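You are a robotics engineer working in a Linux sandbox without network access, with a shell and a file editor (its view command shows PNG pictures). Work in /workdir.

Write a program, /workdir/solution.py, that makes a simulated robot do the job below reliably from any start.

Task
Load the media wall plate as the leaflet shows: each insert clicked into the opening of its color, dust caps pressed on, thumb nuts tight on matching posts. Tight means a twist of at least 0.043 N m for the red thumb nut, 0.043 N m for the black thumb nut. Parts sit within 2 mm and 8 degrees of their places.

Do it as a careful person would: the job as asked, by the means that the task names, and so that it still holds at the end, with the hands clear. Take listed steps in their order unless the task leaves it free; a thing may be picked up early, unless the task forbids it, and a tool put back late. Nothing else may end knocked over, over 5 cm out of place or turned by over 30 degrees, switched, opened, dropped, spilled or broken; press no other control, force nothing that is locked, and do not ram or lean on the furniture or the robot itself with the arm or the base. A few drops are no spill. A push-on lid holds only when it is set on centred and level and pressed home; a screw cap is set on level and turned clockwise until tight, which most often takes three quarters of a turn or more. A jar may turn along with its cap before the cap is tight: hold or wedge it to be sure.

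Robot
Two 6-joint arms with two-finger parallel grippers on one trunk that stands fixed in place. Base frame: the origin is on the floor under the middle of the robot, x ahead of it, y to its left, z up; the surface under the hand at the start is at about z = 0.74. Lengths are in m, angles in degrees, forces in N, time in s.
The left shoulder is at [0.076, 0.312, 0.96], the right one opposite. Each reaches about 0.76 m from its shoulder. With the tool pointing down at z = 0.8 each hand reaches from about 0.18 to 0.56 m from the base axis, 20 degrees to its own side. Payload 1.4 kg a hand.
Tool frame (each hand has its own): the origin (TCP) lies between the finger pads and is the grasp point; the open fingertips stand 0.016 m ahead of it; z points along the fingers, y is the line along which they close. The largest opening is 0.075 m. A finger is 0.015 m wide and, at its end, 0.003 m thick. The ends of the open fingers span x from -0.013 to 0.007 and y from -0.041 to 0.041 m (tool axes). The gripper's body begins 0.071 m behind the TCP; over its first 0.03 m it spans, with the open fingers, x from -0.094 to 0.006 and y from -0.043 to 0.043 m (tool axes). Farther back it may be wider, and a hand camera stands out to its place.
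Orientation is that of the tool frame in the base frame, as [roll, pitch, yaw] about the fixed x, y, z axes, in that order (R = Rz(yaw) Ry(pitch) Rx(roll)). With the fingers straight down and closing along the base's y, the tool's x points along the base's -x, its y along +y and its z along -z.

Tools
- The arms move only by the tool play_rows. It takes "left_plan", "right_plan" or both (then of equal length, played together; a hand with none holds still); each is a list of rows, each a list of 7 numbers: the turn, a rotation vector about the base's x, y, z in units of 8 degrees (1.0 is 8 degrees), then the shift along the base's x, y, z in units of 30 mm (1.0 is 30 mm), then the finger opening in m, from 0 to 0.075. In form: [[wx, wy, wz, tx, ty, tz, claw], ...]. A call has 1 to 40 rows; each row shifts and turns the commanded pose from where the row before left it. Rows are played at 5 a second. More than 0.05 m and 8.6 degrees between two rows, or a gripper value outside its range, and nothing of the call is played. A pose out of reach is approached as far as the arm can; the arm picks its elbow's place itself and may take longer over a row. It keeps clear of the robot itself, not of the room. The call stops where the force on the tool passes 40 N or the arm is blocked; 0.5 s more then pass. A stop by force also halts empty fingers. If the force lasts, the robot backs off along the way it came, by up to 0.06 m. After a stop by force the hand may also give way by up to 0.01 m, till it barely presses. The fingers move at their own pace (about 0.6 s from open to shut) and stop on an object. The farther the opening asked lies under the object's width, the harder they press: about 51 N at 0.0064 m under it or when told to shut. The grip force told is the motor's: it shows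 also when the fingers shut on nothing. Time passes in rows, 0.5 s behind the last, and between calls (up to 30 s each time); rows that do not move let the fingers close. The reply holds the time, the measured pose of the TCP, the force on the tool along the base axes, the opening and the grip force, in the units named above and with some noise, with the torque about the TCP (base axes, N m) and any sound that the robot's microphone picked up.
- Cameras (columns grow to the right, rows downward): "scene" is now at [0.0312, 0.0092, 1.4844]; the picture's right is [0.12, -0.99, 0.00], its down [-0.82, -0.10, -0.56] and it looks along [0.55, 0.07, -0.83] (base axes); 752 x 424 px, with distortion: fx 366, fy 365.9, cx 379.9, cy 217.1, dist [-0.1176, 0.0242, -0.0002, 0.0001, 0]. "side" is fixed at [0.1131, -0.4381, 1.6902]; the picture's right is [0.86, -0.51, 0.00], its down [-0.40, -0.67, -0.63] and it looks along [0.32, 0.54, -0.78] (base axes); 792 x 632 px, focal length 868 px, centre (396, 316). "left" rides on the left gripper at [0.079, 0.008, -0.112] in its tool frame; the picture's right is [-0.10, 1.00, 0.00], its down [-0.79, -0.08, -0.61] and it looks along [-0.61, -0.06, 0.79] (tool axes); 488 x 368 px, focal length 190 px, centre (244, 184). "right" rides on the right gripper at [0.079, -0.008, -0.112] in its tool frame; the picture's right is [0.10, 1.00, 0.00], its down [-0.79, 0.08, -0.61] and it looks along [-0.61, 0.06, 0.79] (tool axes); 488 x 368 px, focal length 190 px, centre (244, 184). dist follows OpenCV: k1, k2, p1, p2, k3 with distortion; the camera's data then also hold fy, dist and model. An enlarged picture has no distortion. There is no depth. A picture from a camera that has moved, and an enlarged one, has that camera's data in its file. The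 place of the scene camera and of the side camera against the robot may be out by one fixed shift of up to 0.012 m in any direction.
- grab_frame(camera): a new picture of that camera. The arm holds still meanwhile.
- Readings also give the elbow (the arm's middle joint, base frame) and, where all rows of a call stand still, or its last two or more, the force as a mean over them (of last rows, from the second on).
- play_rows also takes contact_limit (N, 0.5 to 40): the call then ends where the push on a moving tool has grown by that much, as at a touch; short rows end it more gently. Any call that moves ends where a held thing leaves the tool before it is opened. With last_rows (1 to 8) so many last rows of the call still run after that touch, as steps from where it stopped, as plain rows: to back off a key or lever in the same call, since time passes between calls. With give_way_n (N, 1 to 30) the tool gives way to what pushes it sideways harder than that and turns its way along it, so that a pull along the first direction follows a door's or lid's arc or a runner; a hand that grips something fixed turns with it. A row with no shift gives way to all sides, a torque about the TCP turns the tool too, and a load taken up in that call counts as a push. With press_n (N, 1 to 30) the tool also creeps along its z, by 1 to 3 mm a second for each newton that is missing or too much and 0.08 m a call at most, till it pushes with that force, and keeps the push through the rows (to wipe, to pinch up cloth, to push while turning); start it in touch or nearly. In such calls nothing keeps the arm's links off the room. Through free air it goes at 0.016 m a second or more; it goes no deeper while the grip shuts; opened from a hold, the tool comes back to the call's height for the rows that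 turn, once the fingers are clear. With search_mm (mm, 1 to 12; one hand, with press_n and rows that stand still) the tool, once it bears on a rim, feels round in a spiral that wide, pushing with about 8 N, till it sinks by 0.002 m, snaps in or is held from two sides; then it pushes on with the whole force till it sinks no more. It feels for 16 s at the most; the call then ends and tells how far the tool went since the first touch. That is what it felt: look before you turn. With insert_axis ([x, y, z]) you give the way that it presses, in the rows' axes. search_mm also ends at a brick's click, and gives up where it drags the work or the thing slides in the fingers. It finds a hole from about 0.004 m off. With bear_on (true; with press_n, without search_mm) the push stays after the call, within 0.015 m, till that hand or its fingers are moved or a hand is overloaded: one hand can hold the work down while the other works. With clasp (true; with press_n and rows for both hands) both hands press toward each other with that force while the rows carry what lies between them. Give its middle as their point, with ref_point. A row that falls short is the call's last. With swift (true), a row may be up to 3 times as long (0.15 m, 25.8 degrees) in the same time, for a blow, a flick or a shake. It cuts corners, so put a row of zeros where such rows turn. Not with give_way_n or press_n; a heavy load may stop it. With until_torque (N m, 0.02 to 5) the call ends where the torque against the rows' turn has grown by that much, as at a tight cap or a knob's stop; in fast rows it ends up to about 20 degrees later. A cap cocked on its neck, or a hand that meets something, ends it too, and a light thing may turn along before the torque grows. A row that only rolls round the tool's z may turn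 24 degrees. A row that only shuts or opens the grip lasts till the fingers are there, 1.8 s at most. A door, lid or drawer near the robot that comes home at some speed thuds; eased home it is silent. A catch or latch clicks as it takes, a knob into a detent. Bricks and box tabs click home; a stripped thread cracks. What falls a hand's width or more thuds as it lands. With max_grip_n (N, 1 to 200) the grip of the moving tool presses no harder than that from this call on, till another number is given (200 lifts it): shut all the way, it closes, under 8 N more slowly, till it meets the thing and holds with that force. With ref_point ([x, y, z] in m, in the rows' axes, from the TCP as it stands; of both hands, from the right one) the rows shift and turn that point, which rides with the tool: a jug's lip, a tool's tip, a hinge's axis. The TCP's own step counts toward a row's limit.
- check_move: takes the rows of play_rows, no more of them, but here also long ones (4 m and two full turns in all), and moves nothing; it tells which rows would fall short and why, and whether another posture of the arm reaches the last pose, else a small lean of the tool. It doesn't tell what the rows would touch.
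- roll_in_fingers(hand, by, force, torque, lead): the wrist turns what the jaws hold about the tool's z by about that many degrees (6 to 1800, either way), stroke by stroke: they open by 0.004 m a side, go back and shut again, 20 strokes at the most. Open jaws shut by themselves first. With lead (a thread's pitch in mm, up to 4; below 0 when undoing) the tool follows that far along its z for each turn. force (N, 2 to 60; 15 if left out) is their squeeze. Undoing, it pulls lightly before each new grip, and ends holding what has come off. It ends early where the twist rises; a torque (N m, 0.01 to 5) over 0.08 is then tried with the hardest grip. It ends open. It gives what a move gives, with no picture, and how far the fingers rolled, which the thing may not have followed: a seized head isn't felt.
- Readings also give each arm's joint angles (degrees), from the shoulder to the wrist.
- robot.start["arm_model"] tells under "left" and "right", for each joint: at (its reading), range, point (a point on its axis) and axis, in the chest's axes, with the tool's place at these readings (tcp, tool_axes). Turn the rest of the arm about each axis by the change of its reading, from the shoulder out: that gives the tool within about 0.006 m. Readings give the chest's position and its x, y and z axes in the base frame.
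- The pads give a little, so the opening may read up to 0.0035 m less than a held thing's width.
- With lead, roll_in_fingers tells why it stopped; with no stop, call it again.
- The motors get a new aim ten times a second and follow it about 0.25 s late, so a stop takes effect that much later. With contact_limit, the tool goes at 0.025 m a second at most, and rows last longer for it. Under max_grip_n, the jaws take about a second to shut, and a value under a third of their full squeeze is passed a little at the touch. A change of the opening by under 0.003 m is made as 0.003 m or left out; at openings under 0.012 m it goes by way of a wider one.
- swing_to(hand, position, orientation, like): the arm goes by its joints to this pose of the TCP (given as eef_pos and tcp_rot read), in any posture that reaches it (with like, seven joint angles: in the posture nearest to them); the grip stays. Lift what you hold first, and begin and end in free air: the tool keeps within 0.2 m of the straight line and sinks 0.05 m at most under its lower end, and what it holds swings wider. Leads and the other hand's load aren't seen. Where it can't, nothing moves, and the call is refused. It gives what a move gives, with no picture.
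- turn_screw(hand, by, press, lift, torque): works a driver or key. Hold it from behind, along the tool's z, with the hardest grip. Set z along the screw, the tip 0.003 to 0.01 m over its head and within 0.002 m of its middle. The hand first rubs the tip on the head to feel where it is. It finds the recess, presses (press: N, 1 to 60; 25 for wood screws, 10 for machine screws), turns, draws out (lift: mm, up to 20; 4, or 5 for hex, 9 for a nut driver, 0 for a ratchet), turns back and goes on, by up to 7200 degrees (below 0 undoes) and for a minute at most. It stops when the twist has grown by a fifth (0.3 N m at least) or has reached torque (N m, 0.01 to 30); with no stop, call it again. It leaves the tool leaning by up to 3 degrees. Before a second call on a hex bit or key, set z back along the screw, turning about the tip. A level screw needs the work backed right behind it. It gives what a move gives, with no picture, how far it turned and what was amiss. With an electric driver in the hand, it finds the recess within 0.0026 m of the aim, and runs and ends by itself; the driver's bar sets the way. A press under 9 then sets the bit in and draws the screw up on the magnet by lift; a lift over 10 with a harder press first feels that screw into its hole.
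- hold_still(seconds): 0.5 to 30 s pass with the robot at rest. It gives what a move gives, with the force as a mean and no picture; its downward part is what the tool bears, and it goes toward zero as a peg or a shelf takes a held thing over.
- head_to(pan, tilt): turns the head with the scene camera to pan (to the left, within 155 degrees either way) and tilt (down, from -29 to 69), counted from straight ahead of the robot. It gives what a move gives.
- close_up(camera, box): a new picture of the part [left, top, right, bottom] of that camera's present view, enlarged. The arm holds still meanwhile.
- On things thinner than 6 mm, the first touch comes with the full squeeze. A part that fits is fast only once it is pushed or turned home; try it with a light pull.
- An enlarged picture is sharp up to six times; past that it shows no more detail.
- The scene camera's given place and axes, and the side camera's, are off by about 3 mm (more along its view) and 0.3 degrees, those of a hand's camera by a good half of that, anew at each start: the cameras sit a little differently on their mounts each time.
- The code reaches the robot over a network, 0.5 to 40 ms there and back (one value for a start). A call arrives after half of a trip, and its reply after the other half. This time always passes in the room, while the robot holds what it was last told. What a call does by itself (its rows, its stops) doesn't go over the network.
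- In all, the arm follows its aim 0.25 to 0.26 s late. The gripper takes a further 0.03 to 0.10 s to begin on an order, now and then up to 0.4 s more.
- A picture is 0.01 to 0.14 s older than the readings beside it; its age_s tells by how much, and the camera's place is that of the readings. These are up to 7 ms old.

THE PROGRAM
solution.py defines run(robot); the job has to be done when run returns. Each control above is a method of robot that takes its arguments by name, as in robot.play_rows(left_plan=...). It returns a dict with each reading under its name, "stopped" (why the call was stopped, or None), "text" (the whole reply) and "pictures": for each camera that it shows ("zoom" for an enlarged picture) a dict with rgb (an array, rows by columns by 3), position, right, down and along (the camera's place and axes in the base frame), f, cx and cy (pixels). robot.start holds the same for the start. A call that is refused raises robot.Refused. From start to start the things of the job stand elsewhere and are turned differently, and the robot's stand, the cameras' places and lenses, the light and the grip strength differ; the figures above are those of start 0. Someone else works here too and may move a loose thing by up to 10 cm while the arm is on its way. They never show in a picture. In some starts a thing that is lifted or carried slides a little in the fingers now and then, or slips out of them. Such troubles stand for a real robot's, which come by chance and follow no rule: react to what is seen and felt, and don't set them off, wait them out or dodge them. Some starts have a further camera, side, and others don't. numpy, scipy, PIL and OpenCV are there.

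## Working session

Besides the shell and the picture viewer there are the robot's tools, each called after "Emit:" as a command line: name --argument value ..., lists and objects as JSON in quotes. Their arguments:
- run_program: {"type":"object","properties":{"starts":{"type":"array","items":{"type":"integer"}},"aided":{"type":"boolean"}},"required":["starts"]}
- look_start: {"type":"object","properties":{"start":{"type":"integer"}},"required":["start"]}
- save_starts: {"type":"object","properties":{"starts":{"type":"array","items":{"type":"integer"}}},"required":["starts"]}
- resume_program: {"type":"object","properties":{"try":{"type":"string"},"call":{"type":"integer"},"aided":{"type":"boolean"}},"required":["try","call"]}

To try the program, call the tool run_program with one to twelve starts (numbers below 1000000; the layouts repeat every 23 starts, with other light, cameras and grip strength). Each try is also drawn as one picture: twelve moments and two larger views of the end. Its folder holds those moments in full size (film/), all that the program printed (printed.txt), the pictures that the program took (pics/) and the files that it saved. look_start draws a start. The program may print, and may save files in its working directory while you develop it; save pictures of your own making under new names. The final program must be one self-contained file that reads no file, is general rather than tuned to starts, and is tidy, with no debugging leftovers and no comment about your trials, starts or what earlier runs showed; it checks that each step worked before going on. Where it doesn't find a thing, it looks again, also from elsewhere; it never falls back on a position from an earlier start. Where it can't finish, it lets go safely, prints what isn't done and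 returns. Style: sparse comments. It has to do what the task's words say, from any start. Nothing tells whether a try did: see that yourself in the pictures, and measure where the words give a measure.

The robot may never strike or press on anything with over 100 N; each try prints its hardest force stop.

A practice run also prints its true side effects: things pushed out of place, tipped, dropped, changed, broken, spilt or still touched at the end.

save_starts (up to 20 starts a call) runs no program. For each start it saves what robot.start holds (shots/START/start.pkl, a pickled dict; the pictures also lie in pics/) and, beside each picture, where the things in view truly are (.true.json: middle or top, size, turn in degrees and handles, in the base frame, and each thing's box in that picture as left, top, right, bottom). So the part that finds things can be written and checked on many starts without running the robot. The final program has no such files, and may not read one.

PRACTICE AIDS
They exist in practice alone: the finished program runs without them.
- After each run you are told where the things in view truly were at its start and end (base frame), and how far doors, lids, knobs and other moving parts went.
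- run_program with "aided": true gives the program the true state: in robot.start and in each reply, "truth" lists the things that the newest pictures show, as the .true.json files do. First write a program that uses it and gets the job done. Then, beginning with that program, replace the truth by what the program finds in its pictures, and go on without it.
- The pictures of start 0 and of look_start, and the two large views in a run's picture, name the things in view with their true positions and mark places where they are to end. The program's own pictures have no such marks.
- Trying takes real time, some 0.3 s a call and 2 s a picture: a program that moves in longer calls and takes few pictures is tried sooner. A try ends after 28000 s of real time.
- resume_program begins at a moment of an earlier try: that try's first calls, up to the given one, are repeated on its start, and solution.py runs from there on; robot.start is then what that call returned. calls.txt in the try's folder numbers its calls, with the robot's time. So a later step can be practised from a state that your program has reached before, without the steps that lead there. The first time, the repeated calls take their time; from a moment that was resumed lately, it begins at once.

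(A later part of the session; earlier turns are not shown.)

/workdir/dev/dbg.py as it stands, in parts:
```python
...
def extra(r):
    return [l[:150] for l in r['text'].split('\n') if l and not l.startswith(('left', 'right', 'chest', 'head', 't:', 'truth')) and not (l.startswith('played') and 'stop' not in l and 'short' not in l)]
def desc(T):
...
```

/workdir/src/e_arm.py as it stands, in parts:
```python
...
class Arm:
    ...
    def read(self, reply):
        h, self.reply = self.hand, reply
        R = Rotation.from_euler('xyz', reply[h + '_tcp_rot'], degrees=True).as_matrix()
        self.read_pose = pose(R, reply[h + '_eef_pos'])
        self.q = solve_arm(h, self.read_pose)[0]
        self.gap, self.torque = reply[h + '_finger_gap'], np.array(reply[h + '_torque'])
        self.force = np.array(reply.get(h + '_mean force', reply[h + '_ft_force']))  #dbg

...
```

Emit:
run_program --starts '[0,1]' --aided true

```text
start 0: the program ran to its end; ended at 52 s after 34 calls; force stops 0; side effects: none; picture: runs/018_start0/film.png
truly, at the start (base frame, m): wall plate holder middle [0.55, 0.063, 0.76], turned -81.0 degrees; grey video coupler middle [0.564, 0.361, 0.783], turned -88.0 degrees; orange data jack middle [0.566, 0.311, 0.782], turned -88.0 degrees; blue data jack middle [0.568, 0.261, 0.782], turned -88.0 degrees; black speaker post middle [0.642, -0.134, 0.748], turned -106.0 degrees; white coax coupler middle [0.532, -0.164, 0.76], turned 93.0 degrees; red speaker post middle [0.644, -0.179, 0.748], turned 82.0 degrees; dust cap middle [0.567, 0.219, 0.752], turned -10.0 degrees; dust cap middle [0.534, 0.362, 0.758], turned 4.0 degrees; red thumb nut middle [0.438, -0.155, 0.748], turned 10.0 degrees; black thumb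 nut middle [0.485, -0.091, 0.76], turned 163.0 degrees; jack parts board middle [0.534, 0.31, 0.758], turned -88.0 degrees
truly, at the end (base frame, m): wall plate holder middle [0.55, 0.063, 0.76], turned -81.0 degrees; grey video coupler middle [0.564, 0.361, 0.783], turned -88.0 degrees; orange data jack middle [0.566, 0.311, 0.782], turned -88.0 degrees; blue data jack middle [0.568, 0.261, 0.782], turned -88.0 degrees; black speaker post middle [0.642, -0.134, 0.748], turned -106.0 degrees; white coax coupler middle [0.532, -0.164, 0.76], turned 93.0 degrees; red speaker post middle [0.644, -0.179, 0.748], turned 82.0 degrees; dust cap middle [0.567, 0.219, 0.752], turned -10.0 degrees; dust cap middle [0.534, 0.362, 0.758], turned 4.0 degrees; red thumb nut middle [0.438, -0.155, 0.748], turned 10.0 degrees; black thumb nut middle [0.485, -0.091, 0.76], turned 163.0 degrees; post parts board middle [0.54, -0.16, 0.758], turned -90.0 degrees; wall plate leaflet middle [0.786, 0.151, 0.873], turned -92.0 degrees; jack parts board middle [0.534, 0.31, 0.758], turned -88.0 degrees
 tool_pose(point + np.array(offset) * [1, arm.side, 1], yaw * arm.side, tilt))
    ~~~~~~~~~~~^^^^^^^^^^^^^^^^^^^^^^^^^^^^^^^^^^^^^^^^^^^^^^^^^^^^^^^^^^^^^^^^^^^^^^^^^^^^^^^^^^^
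  File "solution.py", line 1305, in travel
    raise Trouble('the arm fell short')
<run_path>.Trouble: the arm fell short

start 1: the program ran to its end; ended at 1139 s after 1058 calls; force stops 1, the hardest at 40 N; side effects: none; picture: runs/018_start1/film.png
truly, at the start (base frame, m): wall plate holder middle [0.551, 0.005, 0.76], turned -94.0 degrees; grey video coupler middle [0.572, 0.3, 0.783], turned -90.0 degrees; orange data jack middle [0.572, 0.25, 0.782], turned -90.0 degrees; blue data jack middle [0.572, 0.2, 0.782], turned -90.0 degrees; black speaker post middle [0.572, -0.16, 0.778], turned -90.0 degrees; white coax coupler middle [0.469, -0.2, 0.748], turned 82.0 degrees; red speaker post middle [0.439, -0.173, 0.748], turned -95.0 degrees; dust cap middle [0.604, 0.165, 0.752], turned -148.0 degrees; dust cap middle [0.49, 0.215, 0.758], turned 37.0 degrees; red thumb nut middle [0.526, -0.2, 0.76], turned -124.0 degrees; black thumb nut middle [0.51, -0.24, 0.76], turned -90.0 degrees; jack parts board middle [0.54, 0.25, 0.758], turned -90.0 degrees
truly, at the end (base frame, m): wall plate holder middle [0.551, 0.006, 0.76], turned -94.0 degrees; grey video coupler middle [0.53, 0.007, 0.788], turned -95.0 degrees; orange data jack middle [0.534, 0.053, 0.787], turned -94.0 degrees; blue data jack middle [0.575, 0.05, 0.787], turned -95.0 degrees; black speaker post middle [0.576, -0.161, 0.778], turned -91.0 degrees; white coax coupler middle [0.572, 0.004, 0.783], turned 84.0 degrees; red speaker post middle [0.439, -0.173, 0.748], turned -95.0 degrees; dust cap middle [0.603, 0.165, 0.752], turned -145.0 degrees; dust cap middle [0.489, 0.215, 0.758], turned 37.0 degrees; red thumb nut middle [0.529, -0.2, 0.76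], turned -124.0 degrees; black thumb nut middle [0.513, -0.24, 0.76], turned -91.0 degrees
not done: ['red speaker post', 'black speaker post', 'dust cap', 'dust cap', 'red thumb nut', 'black thumb nut']
```

```bash
cd /workdir && grep -v "^  File\|^    [a-z~^]" runs/018_start0/out.txt | tail -12 | cut -c1-200; echo; sed -n '12,110p' runs/018_start1/out.txt | cut -c1-190
```

```text
cal left 0.77 [ -1.1  -2.7  -3.2  24.1 -13.6   1.2]
cal left 0.7 [ 0.5  0.3  0.2 -3.2  4.   2.6]
cal left 0.78 [-0.3  0.5  0.2 -2.5  0.4  1.1]
cal left 0.66 [0.2 0.2 0.6 0.7 2.6 1.3]
cal left 0.71 [-0.2  0.3  0.1 -1.5 -0.9 -2. ]
   offsets [ 0.9 -0.6  1.  -0.5  3.1  3.5] [ 4.  10.4  1.7] residual [0.4 0.4 0.1 0.6 1.4 2. ] white [258.9 248.1 234.7]
short [ 34.7  63.2  23.5  75.3  84.1 -34.9] [ 34.5  64.8  20.   88.   84.2 -35.1]
Traceback (most recent call last):
<run_path>.Trouble: the arm fell short

END real 55 cpu 14

fingers left 0.77 [-0.5 -0.7 -0.6 -3.7  1.5  1. ]
cal left 0.72 [-0.8  2.1 -2.7 10.6 -5.  -6.1]
cal left 0.76 [-0.   0.7  0.5 -4.1  2.2 -0.7]
cal left 0.75 [-0.1 -0.   0.  -1.2  2.1  1.5]
cal left 0.65 [ 0.2 -0.2  0.3 -0.4  1.6  0.7]
cal left 0.69 [-0.1 -0.1  0.1 -1.5  0.1 -1.4]
   offsets [-0.9 -0.4  0.3 -1.5 -1.7  1.7] [-6.9 12.2 -0.5] residual [0.2 0.3 0.1 0.9 1.6 0.5] white [242.9 229.6 217.4]
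fingers right 0.77 [-0.3 -0.3 -0.3 -2.7  1.   1.3]
cal right 0.63 [ 0.9  2.1  4.1 -6.9 -4.9  5.1]
cal right 0.64 [ 0.4 -0.1 -0.5 -0.   1.6  4.5]
cal right 0.69 [ 0.2  0.1 -0.   0.  -0.1  0.4]
cal right 0.61 [ 0.2  0.4 -0.5  1.3 -0.3  4.4]
cal right 0.6 [-0.3 -0.1  0.1  2.5  0.2 -5.7]
   offsets [ 0.2 -0.5  0.7  1.4  1.6  3.8] [ 7.7  9.9 -3. ] residual [0.2 0.5 0.2 1.2 4.1 1.2] white [208.9 203.7 202.6]
blue data jack 68
   register 0.57 [ 0.1  0.2  0.2 -1.4  0.5 -0.2]
#1#2   inspect [123, 41, 35, 10, 6, 1, -7] 123 [-2.   0.4 -0.7  0.2  0.2  0.9] err [ 0.9 -0.8  0.4] tilt 1/0
   grasp left 0/39/0 w 16.6 spare 5 cost 0.28 exact 
   sight 0.63 [-0.3 -0.3 -0.1  1.8 -0.8 -1.2] depth -1.7
#3   sight 0.55 [-0.  -0.6  0.3  0.2  0.8 -0.9] depth -1.0
#4   sight 0.52 [-0.4  0.1 -0.1  0.9 -0.3 -0.8] depth -1.1
#5   gripped [ 1.2  0.  -0.1  1.4  0.1  0.1] gap 16.7 of 16.6 [ 0.  -0.1  1.3]
   sight 0.54 [-0.6  1.5  0.1 -0.1 -0.  -0.8] depth -0.6
#6   to -4/41/-1 [0.6 0.1 0.8] True
   holder 0.73 [-0.  -0.1  0.2  0.2 -0.2  0.9]
#7   holder 0.72 [-0.1 -0.  -0.3 -0.7 -0.7 -0.1]
#8   sight 0.55 [ 0.1 -0.  -0.1  0.1 -0.  -0.1] depth -0.2
#9   align [0.6 0.8 0. ] over 4.5 [ 0.  -0.  -0.4] [1.  0.1 0.8]
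   holder 0.7 [-0.   0.1  0.1 -0.1  0.2 -0.1]
#10   align [ 0.2 -0.3  0. ] over 3.6 [-0.  -0.2 -0.6] [-0.3  0.4  0.7]
   holder 0.7 [ 0.   0.   0.   0.3 -0.1 -0.3]
#11   sight 0.55 [ 0.  -1.  -0.2 -0.6 -0.   0.5] depth 0.7
#12   over seat [ 0.6  0.  -0.7  0.1  0.5  7.2] [-2.1  1.5  3.6] true [-0.6 -0.2  7.5] tilt 1
   holder 0.69 [-0.2 -0.1  0.1  0.7 -0.3  1.9]
#13   sight 0.56 [ 0.1 -2.9  0.4  0.7  0.1 -1.1] depth -1.3
#14   align [0.3 0.1 0. ] over -0.4 [ 2.5  0.4 -1.2] [-0.2 -0.9 -1.7]
   holder 0.7 [ 0.1 -0.1  0.1  0.3  0.6  0.1]
#15   align [-0.4 -0.9  0. ] over 1.1 [ 2.3 -0.1 -0.5] [ 1.   0.7 -1.4]
   holder 0.72 [ 0.  -0.1  0.  -0.2 -0.2 -0.3]
#16   align [0.  0.2 0. ] over 2.2 [ 2.4  0.2 -0.3] [ 1.  -0.3 -1.1]
   holder 0.68 [ 0.1  0.3  0.  -0.6  0.4 -1.3]
#17   sight 0.59 [ 0.1  0.1 -0.3  0.5 -0.  -0.7] depth -0.8
#18   over seat [ 2.2 -0.1  0.   0.2 -0.2  8.6] [-0.1  0.6  2.1] true [-0.4 -3.2  9.5] tilt 4
   holder 0.72 [ 0.1 -0.1  0.2  1.3  2.8  0. ]
#19   sight 0.58 [-0.2 -1.3 -0.1 -1.3 -0.   1.6] depth 2.0
#20   align [-0.7 -2.7  0. ] over 5.7 [1.9 0.1 0. ] [-1.8  1.   0.3]
   holder 0.7 [-0.  -0.   0.1  0.5  0.1  0.1]
#21   align [ 0.6 -0.8  0. ] over 4.4 [1.9 0.5 0.7] [-3.1  1.3  1.1]
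   holder 0.71 [-0.  -0.   0.  -0.  -0.1 -0.1]
#22   align [ 0.2 -0.1  0. ] over 3.9 [1.7 0.6 0.8] [-1.8  0.9  0.6]
   holder 0.69 [ 0.   0.1 -0.1 -0.4 -0.2 -0.2]
#23   sight 0.59 [-0.   0.1  0.  -1.  -0.   1.5] depth 1.8
#24   over seat [1.7 0.5 1.1 1.  2.3 9.5] [-4.1  2.6  2.9] true [1.1 3.9 8.5] tilt 3
   holder 0.71 [-0.3 -0.  -0.1  0.1 -0.2  1.4]
#25   sight 0.62 [ 0.  -1.   0.   1.3  0.1 -2.2] depth -2.6
#26   align [0.  0.1 0. ] over -1.2 [ 0.4  0.2 -0.1] [ 3.4 -1.2  0.1]
   holder 0.71 [-0.  -0.1  0.   0.4 -0.3  0.1]
#27   align [ 0.4 -0.2  0. ] over 0.2 [ 0.6 -0.1 -0.2] [ 2.5 -2.3 -0.1]
   holder 0.71 [ 0.1 -0.  -0.  -0.4  0.4 -0. ]
#28   align [-2.   0.9  0. ] over -0.7 [-0.   0.1 -0.2] [ 1.8 -1.5 -0.8]
   holder 0.72 [ 0.1 -0.  -0.1  0.5 -0.4  0.1]
#29   align [ 0.4 -0.1  0. ] over 1.9 [ 0.9 -0.3 -0.3] [ 2.8 -1.7 -0.8]
   holder 0.72 [ 0.   0.2 -0.1 -0.8  0.4 -1.8]
#30   sight 0.62 [ 0.1 -0.1  0.1  1.4  0.1 -2.4] depth -2.8
#31   over seat [ 0.9  0.1 -0.9 -0.2  0.6  7.9] [-1.8 -0.9  5.6] true [-1.4 -3.3  9.5] tilt 3
   holder 0.78 [ 0.1 -0.1 -0.   0.6 -0.2  0.7]
#32   sight 0.62 [ 0.1 -1.1 -0.2 -2.1 -0.1  2.9] depth 3.6
#33   align [0.1 0.2 0. ] over 3.8 [ 1.  -0.  -0.6] [-2.9  2.6  0.4]
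   holder 0.74 [ 0.   0.1 -0.  -0.1  0.  -0.5]
#34   sight 0.58 [-0.3  0.3  0.1 -2.1 -0.2  3.1] depth 3.7
#35   over seat [ 1.1  0.3 -0.9  1.3  5.1 10.5] [-4.   2.1  4.6] true [0.8 7.9 9.5] tilt 2
   TROUBLE it did not go in
   put [-0.2  0.  -0.1 -0.5  0.9 -1.9] [-0.8  0.6  6. ]
blue data jack 190
survey holder [552.4  16.8 780. ] boards [ 543.2 -199.1] [541.3 261.2] leaflet True
   register 0.65 [-0.5 -0.5 -0.5 -2.2  1.   1.9]
#36#37   inspect [196, 193, 37, 3, -1, -11, -24, -29] 196 [   1.    -1.2 -177.1    0.3    2.6   -0.7] err [ 0.4 -2.4 -1.2] tilt 1/0
   grasp left -90/40/0 w 16.6 spare 5 cost 0.28 exact 
   sight 0.65 [-0.2  0.6 -0.1  1.   0.5 -3. ] depth -3.2
#38   sight 0.58 [-0.  -0.   0.   0.7  0.  -1.8] depth -2.0
#39   sight 0.57 [ 0.1 -0.1  0.1 -0.4 -1.7 -0.9] depth -0.4
#40   gripped [ 0.4  0.6 -0.1 -0.4 -0.1  0.5] gap 16.2 of 16.6 [ 1.3 -0.6 -0.5]
   sight 0.58 [-0.3  1.1  0.1 -0.8 -0.1  2. ] depth 2.1
#41   to -4/41/0 [0.6 0.1 0.8] True
   holder 0.84 [ 0.  -0.1  0.5  1.6  3.3  0.9]
#42   holder 0.71 [-0.   0.  -0.  -0.4 -0.2 -0.1]
#43   sight 0.56 [ 0.   0.   0.2 -0.5 -0.1  0.9] depth 1.0
#44   align [0.3 0.  0. ] over 3.6 [ 0.3 -0.7 -0.3] [-0.4 -1.4  0.6]
   holder 0.7 [ 0.   0.   0.  -0.1 -0.1 -0.6]
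#45   sight 0.56 [-0.4 -1.3  0.2 -0.7  0.1  0.6] depth 0.9
#46   over seat [-0.6 -1.2 -0.3  0.1  0.1  7.1] [-2.1 -0.6  6.3] true [ 0.4 -0.2  6.5] tilt 1
   holder 0.71 [-0.3 -0.2 -0.2  0.5 -0.8  1.9]
#47   sight 0.63 [ 0.4  0.9 -0.3  0.6 -0.1 -0.5] depth -0.8
#48   align [-0.2  0.3  0. ] over -0.4 [1.7 0.3 0.2] [ 0.5  0.  -1.3]
   holder 0.72 [ 0.  -0.   0.1  0.1  0.1  0. ]
#49   align [0.  0.1 0. ] over 2.2 [1.5 0.8 0.7] [ 0.3 -0.2 -1.4]
   holder 0.72 [ 0.1  0.3 -0.1 -1.  -0.1 -1.7]
#50   sight 0.61 [ 0.1  0.4 -0.   0.5  0.  -0.8] depth -0.9
#51   over seat [2.2 0.6 0.6 0.6 0.3 8.4] [-3.3  1.3  3.2] true [-0.4 -2.2  9.5] tilt 1
```

```bash
cd /workdir && cat > dev/lg.sh <<'E'
#!/bin/bash
# lg.sh run_dir [from] [to] : log without the routine lines
sed 's/^\(#[0-9]*\)*\(#[0-9]*\)/\2/' /workdir/runs/$1/out.txt | grep -v "^cal \|^fingers\|   holder 0\|   sight 0\|   register\|   align" | sed -n "${2:-1},${3:-999}p" | sed 's/  */ /g; s/\[ /[/g; s/\. /.0 /g' | cut -c1-150
E
chmod +x dev/lg.sh; dev/lg.sh 018_start1 30 130; grep -A3 "registe\|cal " runs/018_start0/out.txt | head -0; grep "^survey" runs/018_start0/out.txt
```

```text
#40 gripped [0.4 0.6 -0.1 -0.4 -0.1 0.5] gap 16.2 of 16.6 [1.3 -0.6 -0.5]
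#41 to -4/41/0 [0.6 0.1 0.8] True
#46 over seat [-0.6 -1.2 -0.3 0.1 0.1 7.1] [-2.1 -0.6 6.3] true [0.4 -0.2 6.5] tilt 1
#51 over seat [2.2 0.6 0.6 0.6 0.3 8.4] [-3.3 1.3 3.2] true [-0.4 -2.2 9.5] tilt 1
#58 over seat [1.0 -0.6 0.3 0.3 1.7 8.0 ] [-0.1 1.0 2.7] true [0.4 -0.2 7.5] tilt 0
#64 over seat [0.3 0.7 -0.2 -1.4 -2.2 7.6] [-1.6 1.9 3.5] true [1.5 -2.1 8.5] tilt 2
#70 over seat [-0.4 -0.5 0.5 0.3 -1.2 10.1] [-3.7 1.3 2.6] true [0.1 4.8 8.5] tilt 2
 TROUBLE it did not go in
 put [-0.2 -0.6 0.1 -1.1 2.1 -1.0 ] [0.0 0.2 1.9]
blue data jack 318
survey holder [552.5 16.8 780.0 ] boards [543.2 -199.1] [541.3 261.2] leaflet True
#72 inspect [206, 206, 27, 9, 5, -8, -14, -22] 206 [1.0 0.2 0.8 -0.5 -2.2 -0.4] err [-0.0 -2.3 -0.9] tilt 1/0
 grasp left -89/40/0 w 16.6 spare 5 cost 0.28 exact 
#75 gripped [-1.2 0.6 -0.2 -0.4 0.6 -0.3] gap 16.2 of 16.6 [-0.4 0.7 1.7]
#76 to -4/41/0 [0.6 0.1 0.8] True
#83 over seat [-1.4 -1.1 -0.1 0.3 0.2 7.6] [-2.3 0.5 3.2] true [0.4 -0.2 7.5] tilt 2
#89 over seat [2.3 -0.3 -0.5 0.3 0.0 8.2] [-2.4 1.3 2.3] true [0.5 -2.2 9.5] tilt 0
#94 over seat [-0.9 0.2 0.4 -1.1 -1.8 9.4] [-1.9 2.5 3.8] true [1.2 2.8 8.5] tilt 3
#100 over seat [-0.7 -0.8 -0.5 -1.0 -1.3 8.2] [-2.3 0.8 3.2] true [1.6 -3.1 9.5] tilt 3
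#105 over seat [-1.4 -0.9 2.0 -1.0 -3.1 10.3] [-2.1 1.9 2.6] true [2.0 5.9 8.5] tilt 2
 TROUBLE it did not go in
 put [-0.6 -1.2 0.0 -11.8 2.7 -8.3] [-2.0 2.4 10.4]
blue data jack 449
survey holder [552.5 16.9 780.0 ] boards [543.2 -199.1] [541.3 261.2] leaflet True
#107 inspect [151, 151, 18, 1, -1, -4, -23, -38] 151 [0.7 -0.0 178.3 -0.2 -1.5 0.1] err [0.4 -1.2 -0.4] tilt 0/0
 grasp left -90/40/0 w 16.6 spare 5 cost 0.28 exact 
#110 gripped [-0.9 1.4 0.6 -0.1 -0.2 0.3] gap 16.2 of 16.6 [-0.1 0.7 2.2]
#111 to -4/40/1 [0.6 0.1 0.8] True
#117 over seat [1.0 -0.0 1.7 -0.2 -0.3 7.2] [-5.4 3.0 3.8] true [0.4 -0.2 6.5] tilt 2
#125 over seat [-2.8 0.3 0.2 0.1 1.6 6.5] [-4.7 1.5 3.8] true [0.4 -0.2 7.5] tilt 0
#132 over seat [1.6 0.2 0.1 0.5 2.0 9.6] [0.4 0.5 2.2] true [1.1 3.9 8.5] tilt 3
#137 over seat [-3.0 0.3 1.2 -0.3 -0.9 7.6] [-3.7 1.8 1.3] true [-0.3 -4.3 8.5] tilt 1
#143 over seat [0.6 0.1 -1.2 1.4 3.9 10.1] [-0.8 0.2 2.9] true [1.9 6.9 9.5] tilt 2
 TROUBLE it did not go in
 put [-0.5 -0.4 -0.2 -3.1 4.5 -2.1] [-2.3 1.8 3.1]
blue data jack 584
survey holder [552.5 16.9 780.0 ] boards [543.2 -199.1] [541.3 261.2] leaflet True
#145 inspect [196, 196, 34, 13, 13, -8, -17, -26] 196 [0.9 -0.2 -1.5 -0.8 -1.1 -0.3] err [-0.4 -1.6 -0.8] tilt 1/0
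 grasp left -90/40/0 w 16.6 spare 5 cost 0.28 exact 
#148 gripped [0.1 0.4 0.3 0.5 -0.8 -0.3] gap 16.2 of 16.6 [1.8 -1.2 -0.5]
#149 to -4/41/0 [0.6 0.1 0.8] True
#156 over seat [0.0 -0.2 -0.3 1.1 1.4 8.7] [-1.1 0.4 2.9] true [-0.5 -2.3 8.5] tilt 2
#161 over seat [0.9 -0.1 0.1 -0.5 0.1 8.3] [-2.5 2.9 2.3] true [0.5 -2.2 9.5] tilt 2
#167 over seat [-1.5 -0.6 -0.5 -0.1 -1.5 9.4] [-1.7 -0.1 3.6] true [1.2 2.9 8.5] tilt 2
#172 over seat [-1.3 -0.5 -0.5 -0.0 -3.9 5.8] [-4.7 1.3 3.3] true [0.4 -0.2 6.5] tilt 2
 push 8 False [-0.8 -0.7 -0.6 0.0 -2.8 3.6] [-5.3 1.6 7.2]
 push 11 False [-0.7 -0.7 -0.7 -0.2 -3.0 2.7] [-3.8 1.5 8.6]
 push 14 False [-0.7 -0.7 -0.7 -0.1 -3.2 2.5] [-5.3 1.7 7.6]
 push 17 False [-0.7 -0.8 -0.7 -0.2 -2.7 1.7] [-5.9 2.1 10.6]
 > heard: snap stops so far: 1, the hardest at 40 N stopped in row 5 (left hand): the force on the tool passed its limit at 40 N (the readings are fro
 push 20 True [-0.4 -1.0 -0.7 -0.7 -3.2 -1.7] [-2.0 1.7 5.0 ]
 > stops so far: 1, the hardest at 40 N
#174 over seat [0.0 -0.9 -0.7 -0.0 -4.2 -1.2] [-1.7 0.7 3.7] true [0.4 -0.2 0.5] tilt 0
 > stops so far: 1, the hardest at 40 N
 > stops so far: 1, the hardest at 40 N
orange data jack 691
 > stops so far: 1, the hardest at 40 N
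 > stops so far: 1, the hardest at 40 N
 > stops so far: 1, the hardest at 40 N
 > stops so far: 1, the hardest at 40 N
#176 inspect [81, 20, 18, 18, 17, 6, 3, -18] 81 [0.7 0.4 -0.4 -0.1 1.0 1.0 ] err [1.6 0.5 0.5] tilt 1/0
 grasp left -1/31/0 w 16.6 spare 5 cost 0.22 exact 
 > stops so far: 1, the hardest at 40 N
#177 > stops so far: 1, the hardest at 40 N
 > stops so far: 1, the hardest at 40 N
#178 > stops so far: 1, the hardest at 40 N
 > stops so far: 1, the hardest at 40 N
 > stops so far: 1, the hardest at 40 N
#179 > stops so far: 1, the hardest at 40 N
 > stops so far: 1, the hardest at 40 N
 > stops so far: 1, the hardest at 40 N
 gripped [0.2 -0.4 0.2 0.1 -0.0 0.9] gap 16.5 of 16.6 [-0.1 0.1 1.4]
 > stops so far: 1, the hardest at 40 N
#180 to -4/30/1 [0.5 0.1 0.8] True
 > stops so far: 1, the hardest at 40 N
#181 > stops so far: 1, the hardest at 40 N
 > stops so far: 1, the hardest at 40 N
 > stops so far: 1, the hardest at 40 N
 > stops so far: 1, the hardest at 40 N
 > stops so far: 1, the hardest at 40 N
 > stops so far: 1, the hardest at 40 N
#186 over seat [1.1 0.9 0.8 0.8 2.7 8.2] [-3.2 1.1 6.1] true [1.3 0.8 8.5] tilt 2
 > stops so far: 1, the hardest at 40 N
 > stops so far: 1, the hardest at 40 N
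 > stops so far: 1, the hardest at 40 N
 > stops so far: 1, the hardest at 40 N
 > stops so far: 1, the hardest at 40 N
 > stops so far: 1, the hardest at 40 N
 > stops so far: 1, the hardest at 40 N
 > stops so far: 1, the hardest at 40 N
 > stops so far: 1, the hardest at 40 N
 > stops so far: 1, the hardest at 40 N
 > stops so far: 1, the hardest at 40 N
 > stops so far: 1, the hardest at 40 N
 > stops so far: 1, the hardest at 40 N
 > stops so far: 1, the hardest at 40 N
 > stops so far: 1, the hardest at 40 N
 > stops so far: 1, the hardest at 40 N
 > stops so far: 1, the hardest at 40 N
 > stops so far: 1, the hardest at 40 N
#193 over seat [-2.5 0.9 0.6 -0.4 -0.6 7.2] [-2.2 0.9 4.4] true [-0.4 -3.4 8.5] tilt 1
survey holder [553.4  73.7 780. ] boards [ 544.1 -149.3] [539.  321.3] leaflet True
```

```bash
cd /workdir && sed -i "s/'t:', 'truth'))/'t:', 'truth', 'stops so far'))/" dev/dbg.py && sed -i 's/| grep -v "^cal /| grep -v "> stops so far" | grep -v "^cal /' dev/lg.sh && dev/lg.sh 018_start1 88 230 | grep -v "over seat.*true.* [7-9].5\]"; python3 - <<'E'
import json
print(open('/workdir/runs/018_start1/calls.txt').read()[:0])
E
grep -n "passed its limit" runs/018_start1/out.txt | cut -c1-300
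```

```text
#197 over seat [-0.4 1.1 -1.1 -0.1 -0.3 6.5] [-2.3 0.7 3.6] true [0.4 -0.3 6.5] tilt 1
#208 over seat [0.8 0.3 0.8 -0.2 -2.3 7.2] [-3.9 2.0 4.5] true [0.4 -0.3 6.5] tilt 2
 TROUBLE it did not go in
 put [-0.0 -0.2 0.1 -1.7 -0.5 -0.5] [-0.3 1.8 5.8]
orange data jack 791
survey holder [552.6 16.9 780.0 ] boards [543.2 -199.1] [541.0 261.2] leaflet True
#210 inspect [142, 141, 28, 14, -19, -44, -44, -50] 142 [0.2 -0.9 -2.8 -2.5 -10.7 -0.4] err [-2.1 -11.0 -0.9] tilt 1/0
 grasp left -91/30/0 w 16.6 spare 5 cost 0.22 exact 
 gripped [-0.2 -0.4 -0.4 1.0 -1.2 0.0 ] gap 16.7 of 16.6 [-0.1 0.0 2.1]
#214 to -4/30/0 [0.5 0.1 0.8] True
#233 over seat [1.4 -0.7 0.3 0.0 -1.2 6.1] [-3.4 1.4 1.8] true [0.4 -0.3 6.5] tilt 1
 push 8 False [1.9 -0.9 0.3 0.1 -0.6 3.4] [-4.3 1.8 5.5]
 push 11 False [2.0 -1.0 0.3 0.1 -0.7 2.8] [-3.3 0.3 9.8]
 > heard: snap stops so far: 1, the hardest at 40 N
 push 14 True [2.0 -0.9 0.3 0.2 -0.3 -0.3] [-1.7 0.0 9.5]
#235 over seat [1.8 -1.3 0.4 0.1 -1.1 0.1] [-1.0 0.4 4.4] true [0.3 0.7 0.5] tilt 1
white coax coupler 888
#237 inspect [185, 159, 157, 143, 128, 96, 87, 73] 185 [1.5 -0.0 0.8 0.8 0.2 0.7] err [0.2 -0.1 1.1] tilt 90/90
 grasp right -8/50/0 w 44.0 spare 5 cost 2.29 exact 
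 gripped [0.5 -0.2 0.4 -4.5 1.1 -1.3] gap 43.2 of 44.0 [-2.1 -1.2 3.2]
#241 to 120/-30/0 [0.3 0.0 0.8] False
 put [0.6 -0.6 0.0 0.5 -2.9 -4.9] [0.3 -0.1 2.6]
white coax coupler 930
#243 inspect [203, 84, 71, -6] 203 [0.1 -1.4 -10.3 -2.9 -4.4 2.0 ] err [-0.2 -0.4 1.1] tilt 90/90
 grasp left 29/-30/0 w 16.6 spare 5 cost 0.88 exact 
 gripped [-0.3 -0.9 -0.5 -1.1 0.3 0.3] gap 16.3 of 16.6 [-0.7 0.3 1.9]
#247 to -4/61/0 [0.6 0.0 0.8] True
#255 over seat [1.1 -0.4 -0.4 0.0 0.3 1.6] [-0.1 -0.9 2.3] true [0.5 0.1 1.0 ] tilt 1
white coax coupler 989
#257 inspect [49, 15, 11, 0, -7, -10, -16, -26, -46, -54] 49 [2.2 1.0 179.4 -0.1 -1.3 -1.6] err [0.3 0.5 -0.0 ] tilt 1/0
 grasp left -4/39/-1 w 16.6 spare 5 cost 0.28 exact started
 gripped [-0.3 -0.7 -0.1 0.8 -0.1 0.2] gap 16.2 of 16.6 [-0.2 0.1 1.3]
 push 8 False [-0.7 -0.0 -1.4 -0.9 1.8 0.2] [-0.2 0.2 7.2]
 push 11 False [-0.6 0.0 -1.6 -0.0 1.8 0.0 ] [-2.9 2.0 10.6]
 push 14 False [-0.5 -0.0 -1.4 -1.5 2.2 -0.1] [-3.0 1.9 9.2]
 > heard: snap stops so far: 1, the hardest at 40 N
 push 17 True [-0.4 -0.0 -1.5 -1.5 2.0 -0.9] [0.5 0.2 9.8]
#263 over seat [-0.6 0.1 -1.3 0.1 2.1 -0.6] [1.0 -1.1 2.8] true [0.5 0.1 0.0 ] tilt 0
grey video coupler 1043
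#265 inspect [102, 64, 54, 39, 39, 29, 25, 23, 2] 102 [0.6 0.2 0.3 -0.2 0.9 1.3] err [0.4 0.6 0.9] tilt 1/0
 grasp left 0/31/0 w 16.6 spare 5 cost 0.22 exact 
 gripped [-0.1 -2.4 0.7 -1.4 -1.0 0.8] gap 16.5 of 16.6 [-0.2 0.1 1.5]
#269 to -4/32/1 [0.5 0.0 0.8] True
#277 over seat [2.7 0.4 0.9 -1.1 -0.9 2.1] [-2.7 1.0 3.8] true [0.3 3.0 4.3] tilt 14
 push 8 False [2.6 0.4 0.8 -1.2 -1.8 1.4] [0.3 -0.6 7.0 ]
 push 11 False [2.5 0.4 0.8 -1.4 -1.5 1.3] [-2.8 1.9 6.5]
 push 14 False [2.5 0.4 0.8 -0.8 -1.7 1.2] [-4.4 2.1 6.1]
 push 17 False [2.5 0.4 0.8 -1.4 -1.5 1.1] [-4.3 1.5 8.5]
 push 20 False [2.5 0.5 0.9 -1.2 -1.5 1.1] [-5.0 2.0 9.7]
 push 24 False [2.3 0.7 0.8 -1.4 -1.3 1.2] [-5.0 1.0 7.7]
 push 28 False [2.3 0.6 0.6 -0.3 -2.0 1.4] [-1.3 0.5 5.5]
#279 over seat [1.0 1.0 0.5 -0.1 1.4 8.3] [-1.6 0.7 5.2] true [0.3 3.0 4.3] tilt 14
grey video coupler 1100
#281 inspect [36, 12, 7, -2, -9, -13, -24, -33, -41, -51] 36 [-0.9 -1.5 -0.4 0.8 -3.6 -9.5] err [-1.4 1.3 -1.2] tilt 0/0
 grasp left -4/30/0 w 16.6 spare 5 cost 0.22 exact started
 gripped [1.0 -0.7 0.6 1.5 -1.0 -0.0 ] gap 16.7 of 16.6 [-0.1 0.2 1.5]
 push 8 False [0.2 -0.1 -1.0 0.3 0.5 -0.2] [-3.4 2.8 8.8]
 push 11 False [0.2 -0.1 -1.0 0.3 0.6 -0.2] [-3.2 2.7 10.0 ]
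 push 14 False [0.2 -0.1 -1.1 0.2 0.6 -0.2] [-3.1 1.8 11.3]
 push 17 False [0.3 -0.1 -1.0 0.6 0.4 -0.1] [-3.3 3.2 9.1]
 > heard: snap stops so far: 2, the hardest at 40 N
 push 20 True [0.3 -0.1 -1.0 0.1 0.3 -1.3] [-1.8 2.1 12.8]
#287 over seat [-0.4 0.2 -0.7 0.3 0.9 -0.5] [1.4 0.2 3.8] true [0.5 -0.0 0.3] tilt 0
END real 1483 cpu 139

323:      > heard: snap stops so far: 1, the hardest at 40 N stopped in row 5 (left hand): the force on the tool passed its limit at 40 N (the readings are from after the stop); the commanded pose is now the mea
```

```bash
cd /workdir && cat > dev/pics.py <<'E'
import sys, glob, cv2, numpy as np
# pics.py run cols scale n n n-m ...
run, cols, scale = sys.argv[1], int(sys.argv[2]), float(sys.argv[3]); ims = []
for a in sys.argv[4:]:
    r, a = a.split(':') if ':' in a else (run, a)
    if a[0] == 'f': ims.append(cv2.resize(cv2.imread(sorted(glob.glob(f'/workdir/runs/{r}/film/*'))[int(a[1:])]), (488, 368), interpolation=cv2.INTER_AREA)); continue
    for n in range(int(a.split('-')[0]), int(a.split('-')[-1]) + 1):
        ims += [cv2.resize(cv2.imread(f), (488, 368)) for f in glob.glob(f'/workdir/runs/{r}/v{n:03d}_*.jpg')]
while len(ims) % cols: ims.append(np.zeros_like(ims[0]))
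cv2.imwrite('/tmp/m.png', cv2.resize(np.vstack([np.hstack(ims[i:i + cols]) for i in range(0, len(ims), cols)]), None, fx=scale, fy=scale, interpolation=cv2.INTER_AREA))
E
python3 dev/pics.py 018_start1 4 0.75 209 237 238 240 244 247 248 253 257 276 277 281; grep -v "stops so far" runs/018_start1/out.txt | grep -A6 "#237" | cut -c1-150;  grep -v "stops so far" runs/018_start1/out.txt | grep -A12 "#247" | cut -c1-150
```

```text
#236#237   inspect [185, 159, 157, 143, 128, 96, 87, 73] 185 [ 1.5 -0.   0.8  0.8  0.2  0.7] err [ 0.2 -0.1  1.1] tilt 90/90
   grasp right -8/50/0 w 44.0 spare 5 cost 2.29 exact 
   sight 0.52 [ 1.2 -0.1  0.2  2.8 -2.  -2.2] depth -3.2
   sight 0.51 [ 0.3 -0.2  0.   1.2  2.1 -2.4] depth -2.5
   sight 0.5 [-0.3  0.3 -0.1  0.4 -0.2 -1.3] depth -1.3
   gripped [ 0.5 -0.2  0.4 -4.5  1.1 -1.3] gap 43.2 of 44.0 [-2.1 -1.2  3.2]
   sight 0.54 [-0.2 -0.4  0.   0.3  0.3 -2.9] depth -2.6
#247   to -4/61/0 [0.6 0.  0.8] True
   holder 0.59 [ 0.1 -0.1  0.4  0.4 -0.2  3.1]
   holder 0.52 [ 0.1  0.   0.3 -1.1  0.3 -1.4]
#249   sight 0.6 [ 0.2  0.   0.2  0.2  0.  -0.3] depth -0.3
#250   align [ 0.9 -0.4  0. ] over 4.8 [ 0.  -0.5 -0.9] [0.9 0.1 1.3]
   holder 0.54 [ 0.   0.1 -0.1 -0.3 -0.2 -0.1]
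#251   align [ 0.1 -0.2  0. ] over 3.2 [ 0.3 -0.5 -0.8] [-0.5  0.   1. ]
   holder 0.55 [-0.1  0.   0.4 -0.2 -0.1  0.1]
#252   sight 0.63 [-0.2  0.5 -0.2  0.4 -0.  -0.5] depth -0.6
#253   align [ 0.2 -0.   0. ] over 3.5 [ 0.6 -0.1 -0.4] [-0.4  0.1  0.7]
   holder 0.55 [ 0.3  0.5 -0.2  0.5  0.3 -0.7]
#254   sight 0.62 [-0.   0.8  0.1  1.2  0.1 -1.6] depth -2.0
#255   over seat [ 1.1 -0.4 -0.4  0.   0.3  1.6] [-0.1 -0.9  2.3] true [0.5 0.1 1. ] tilt 1
```

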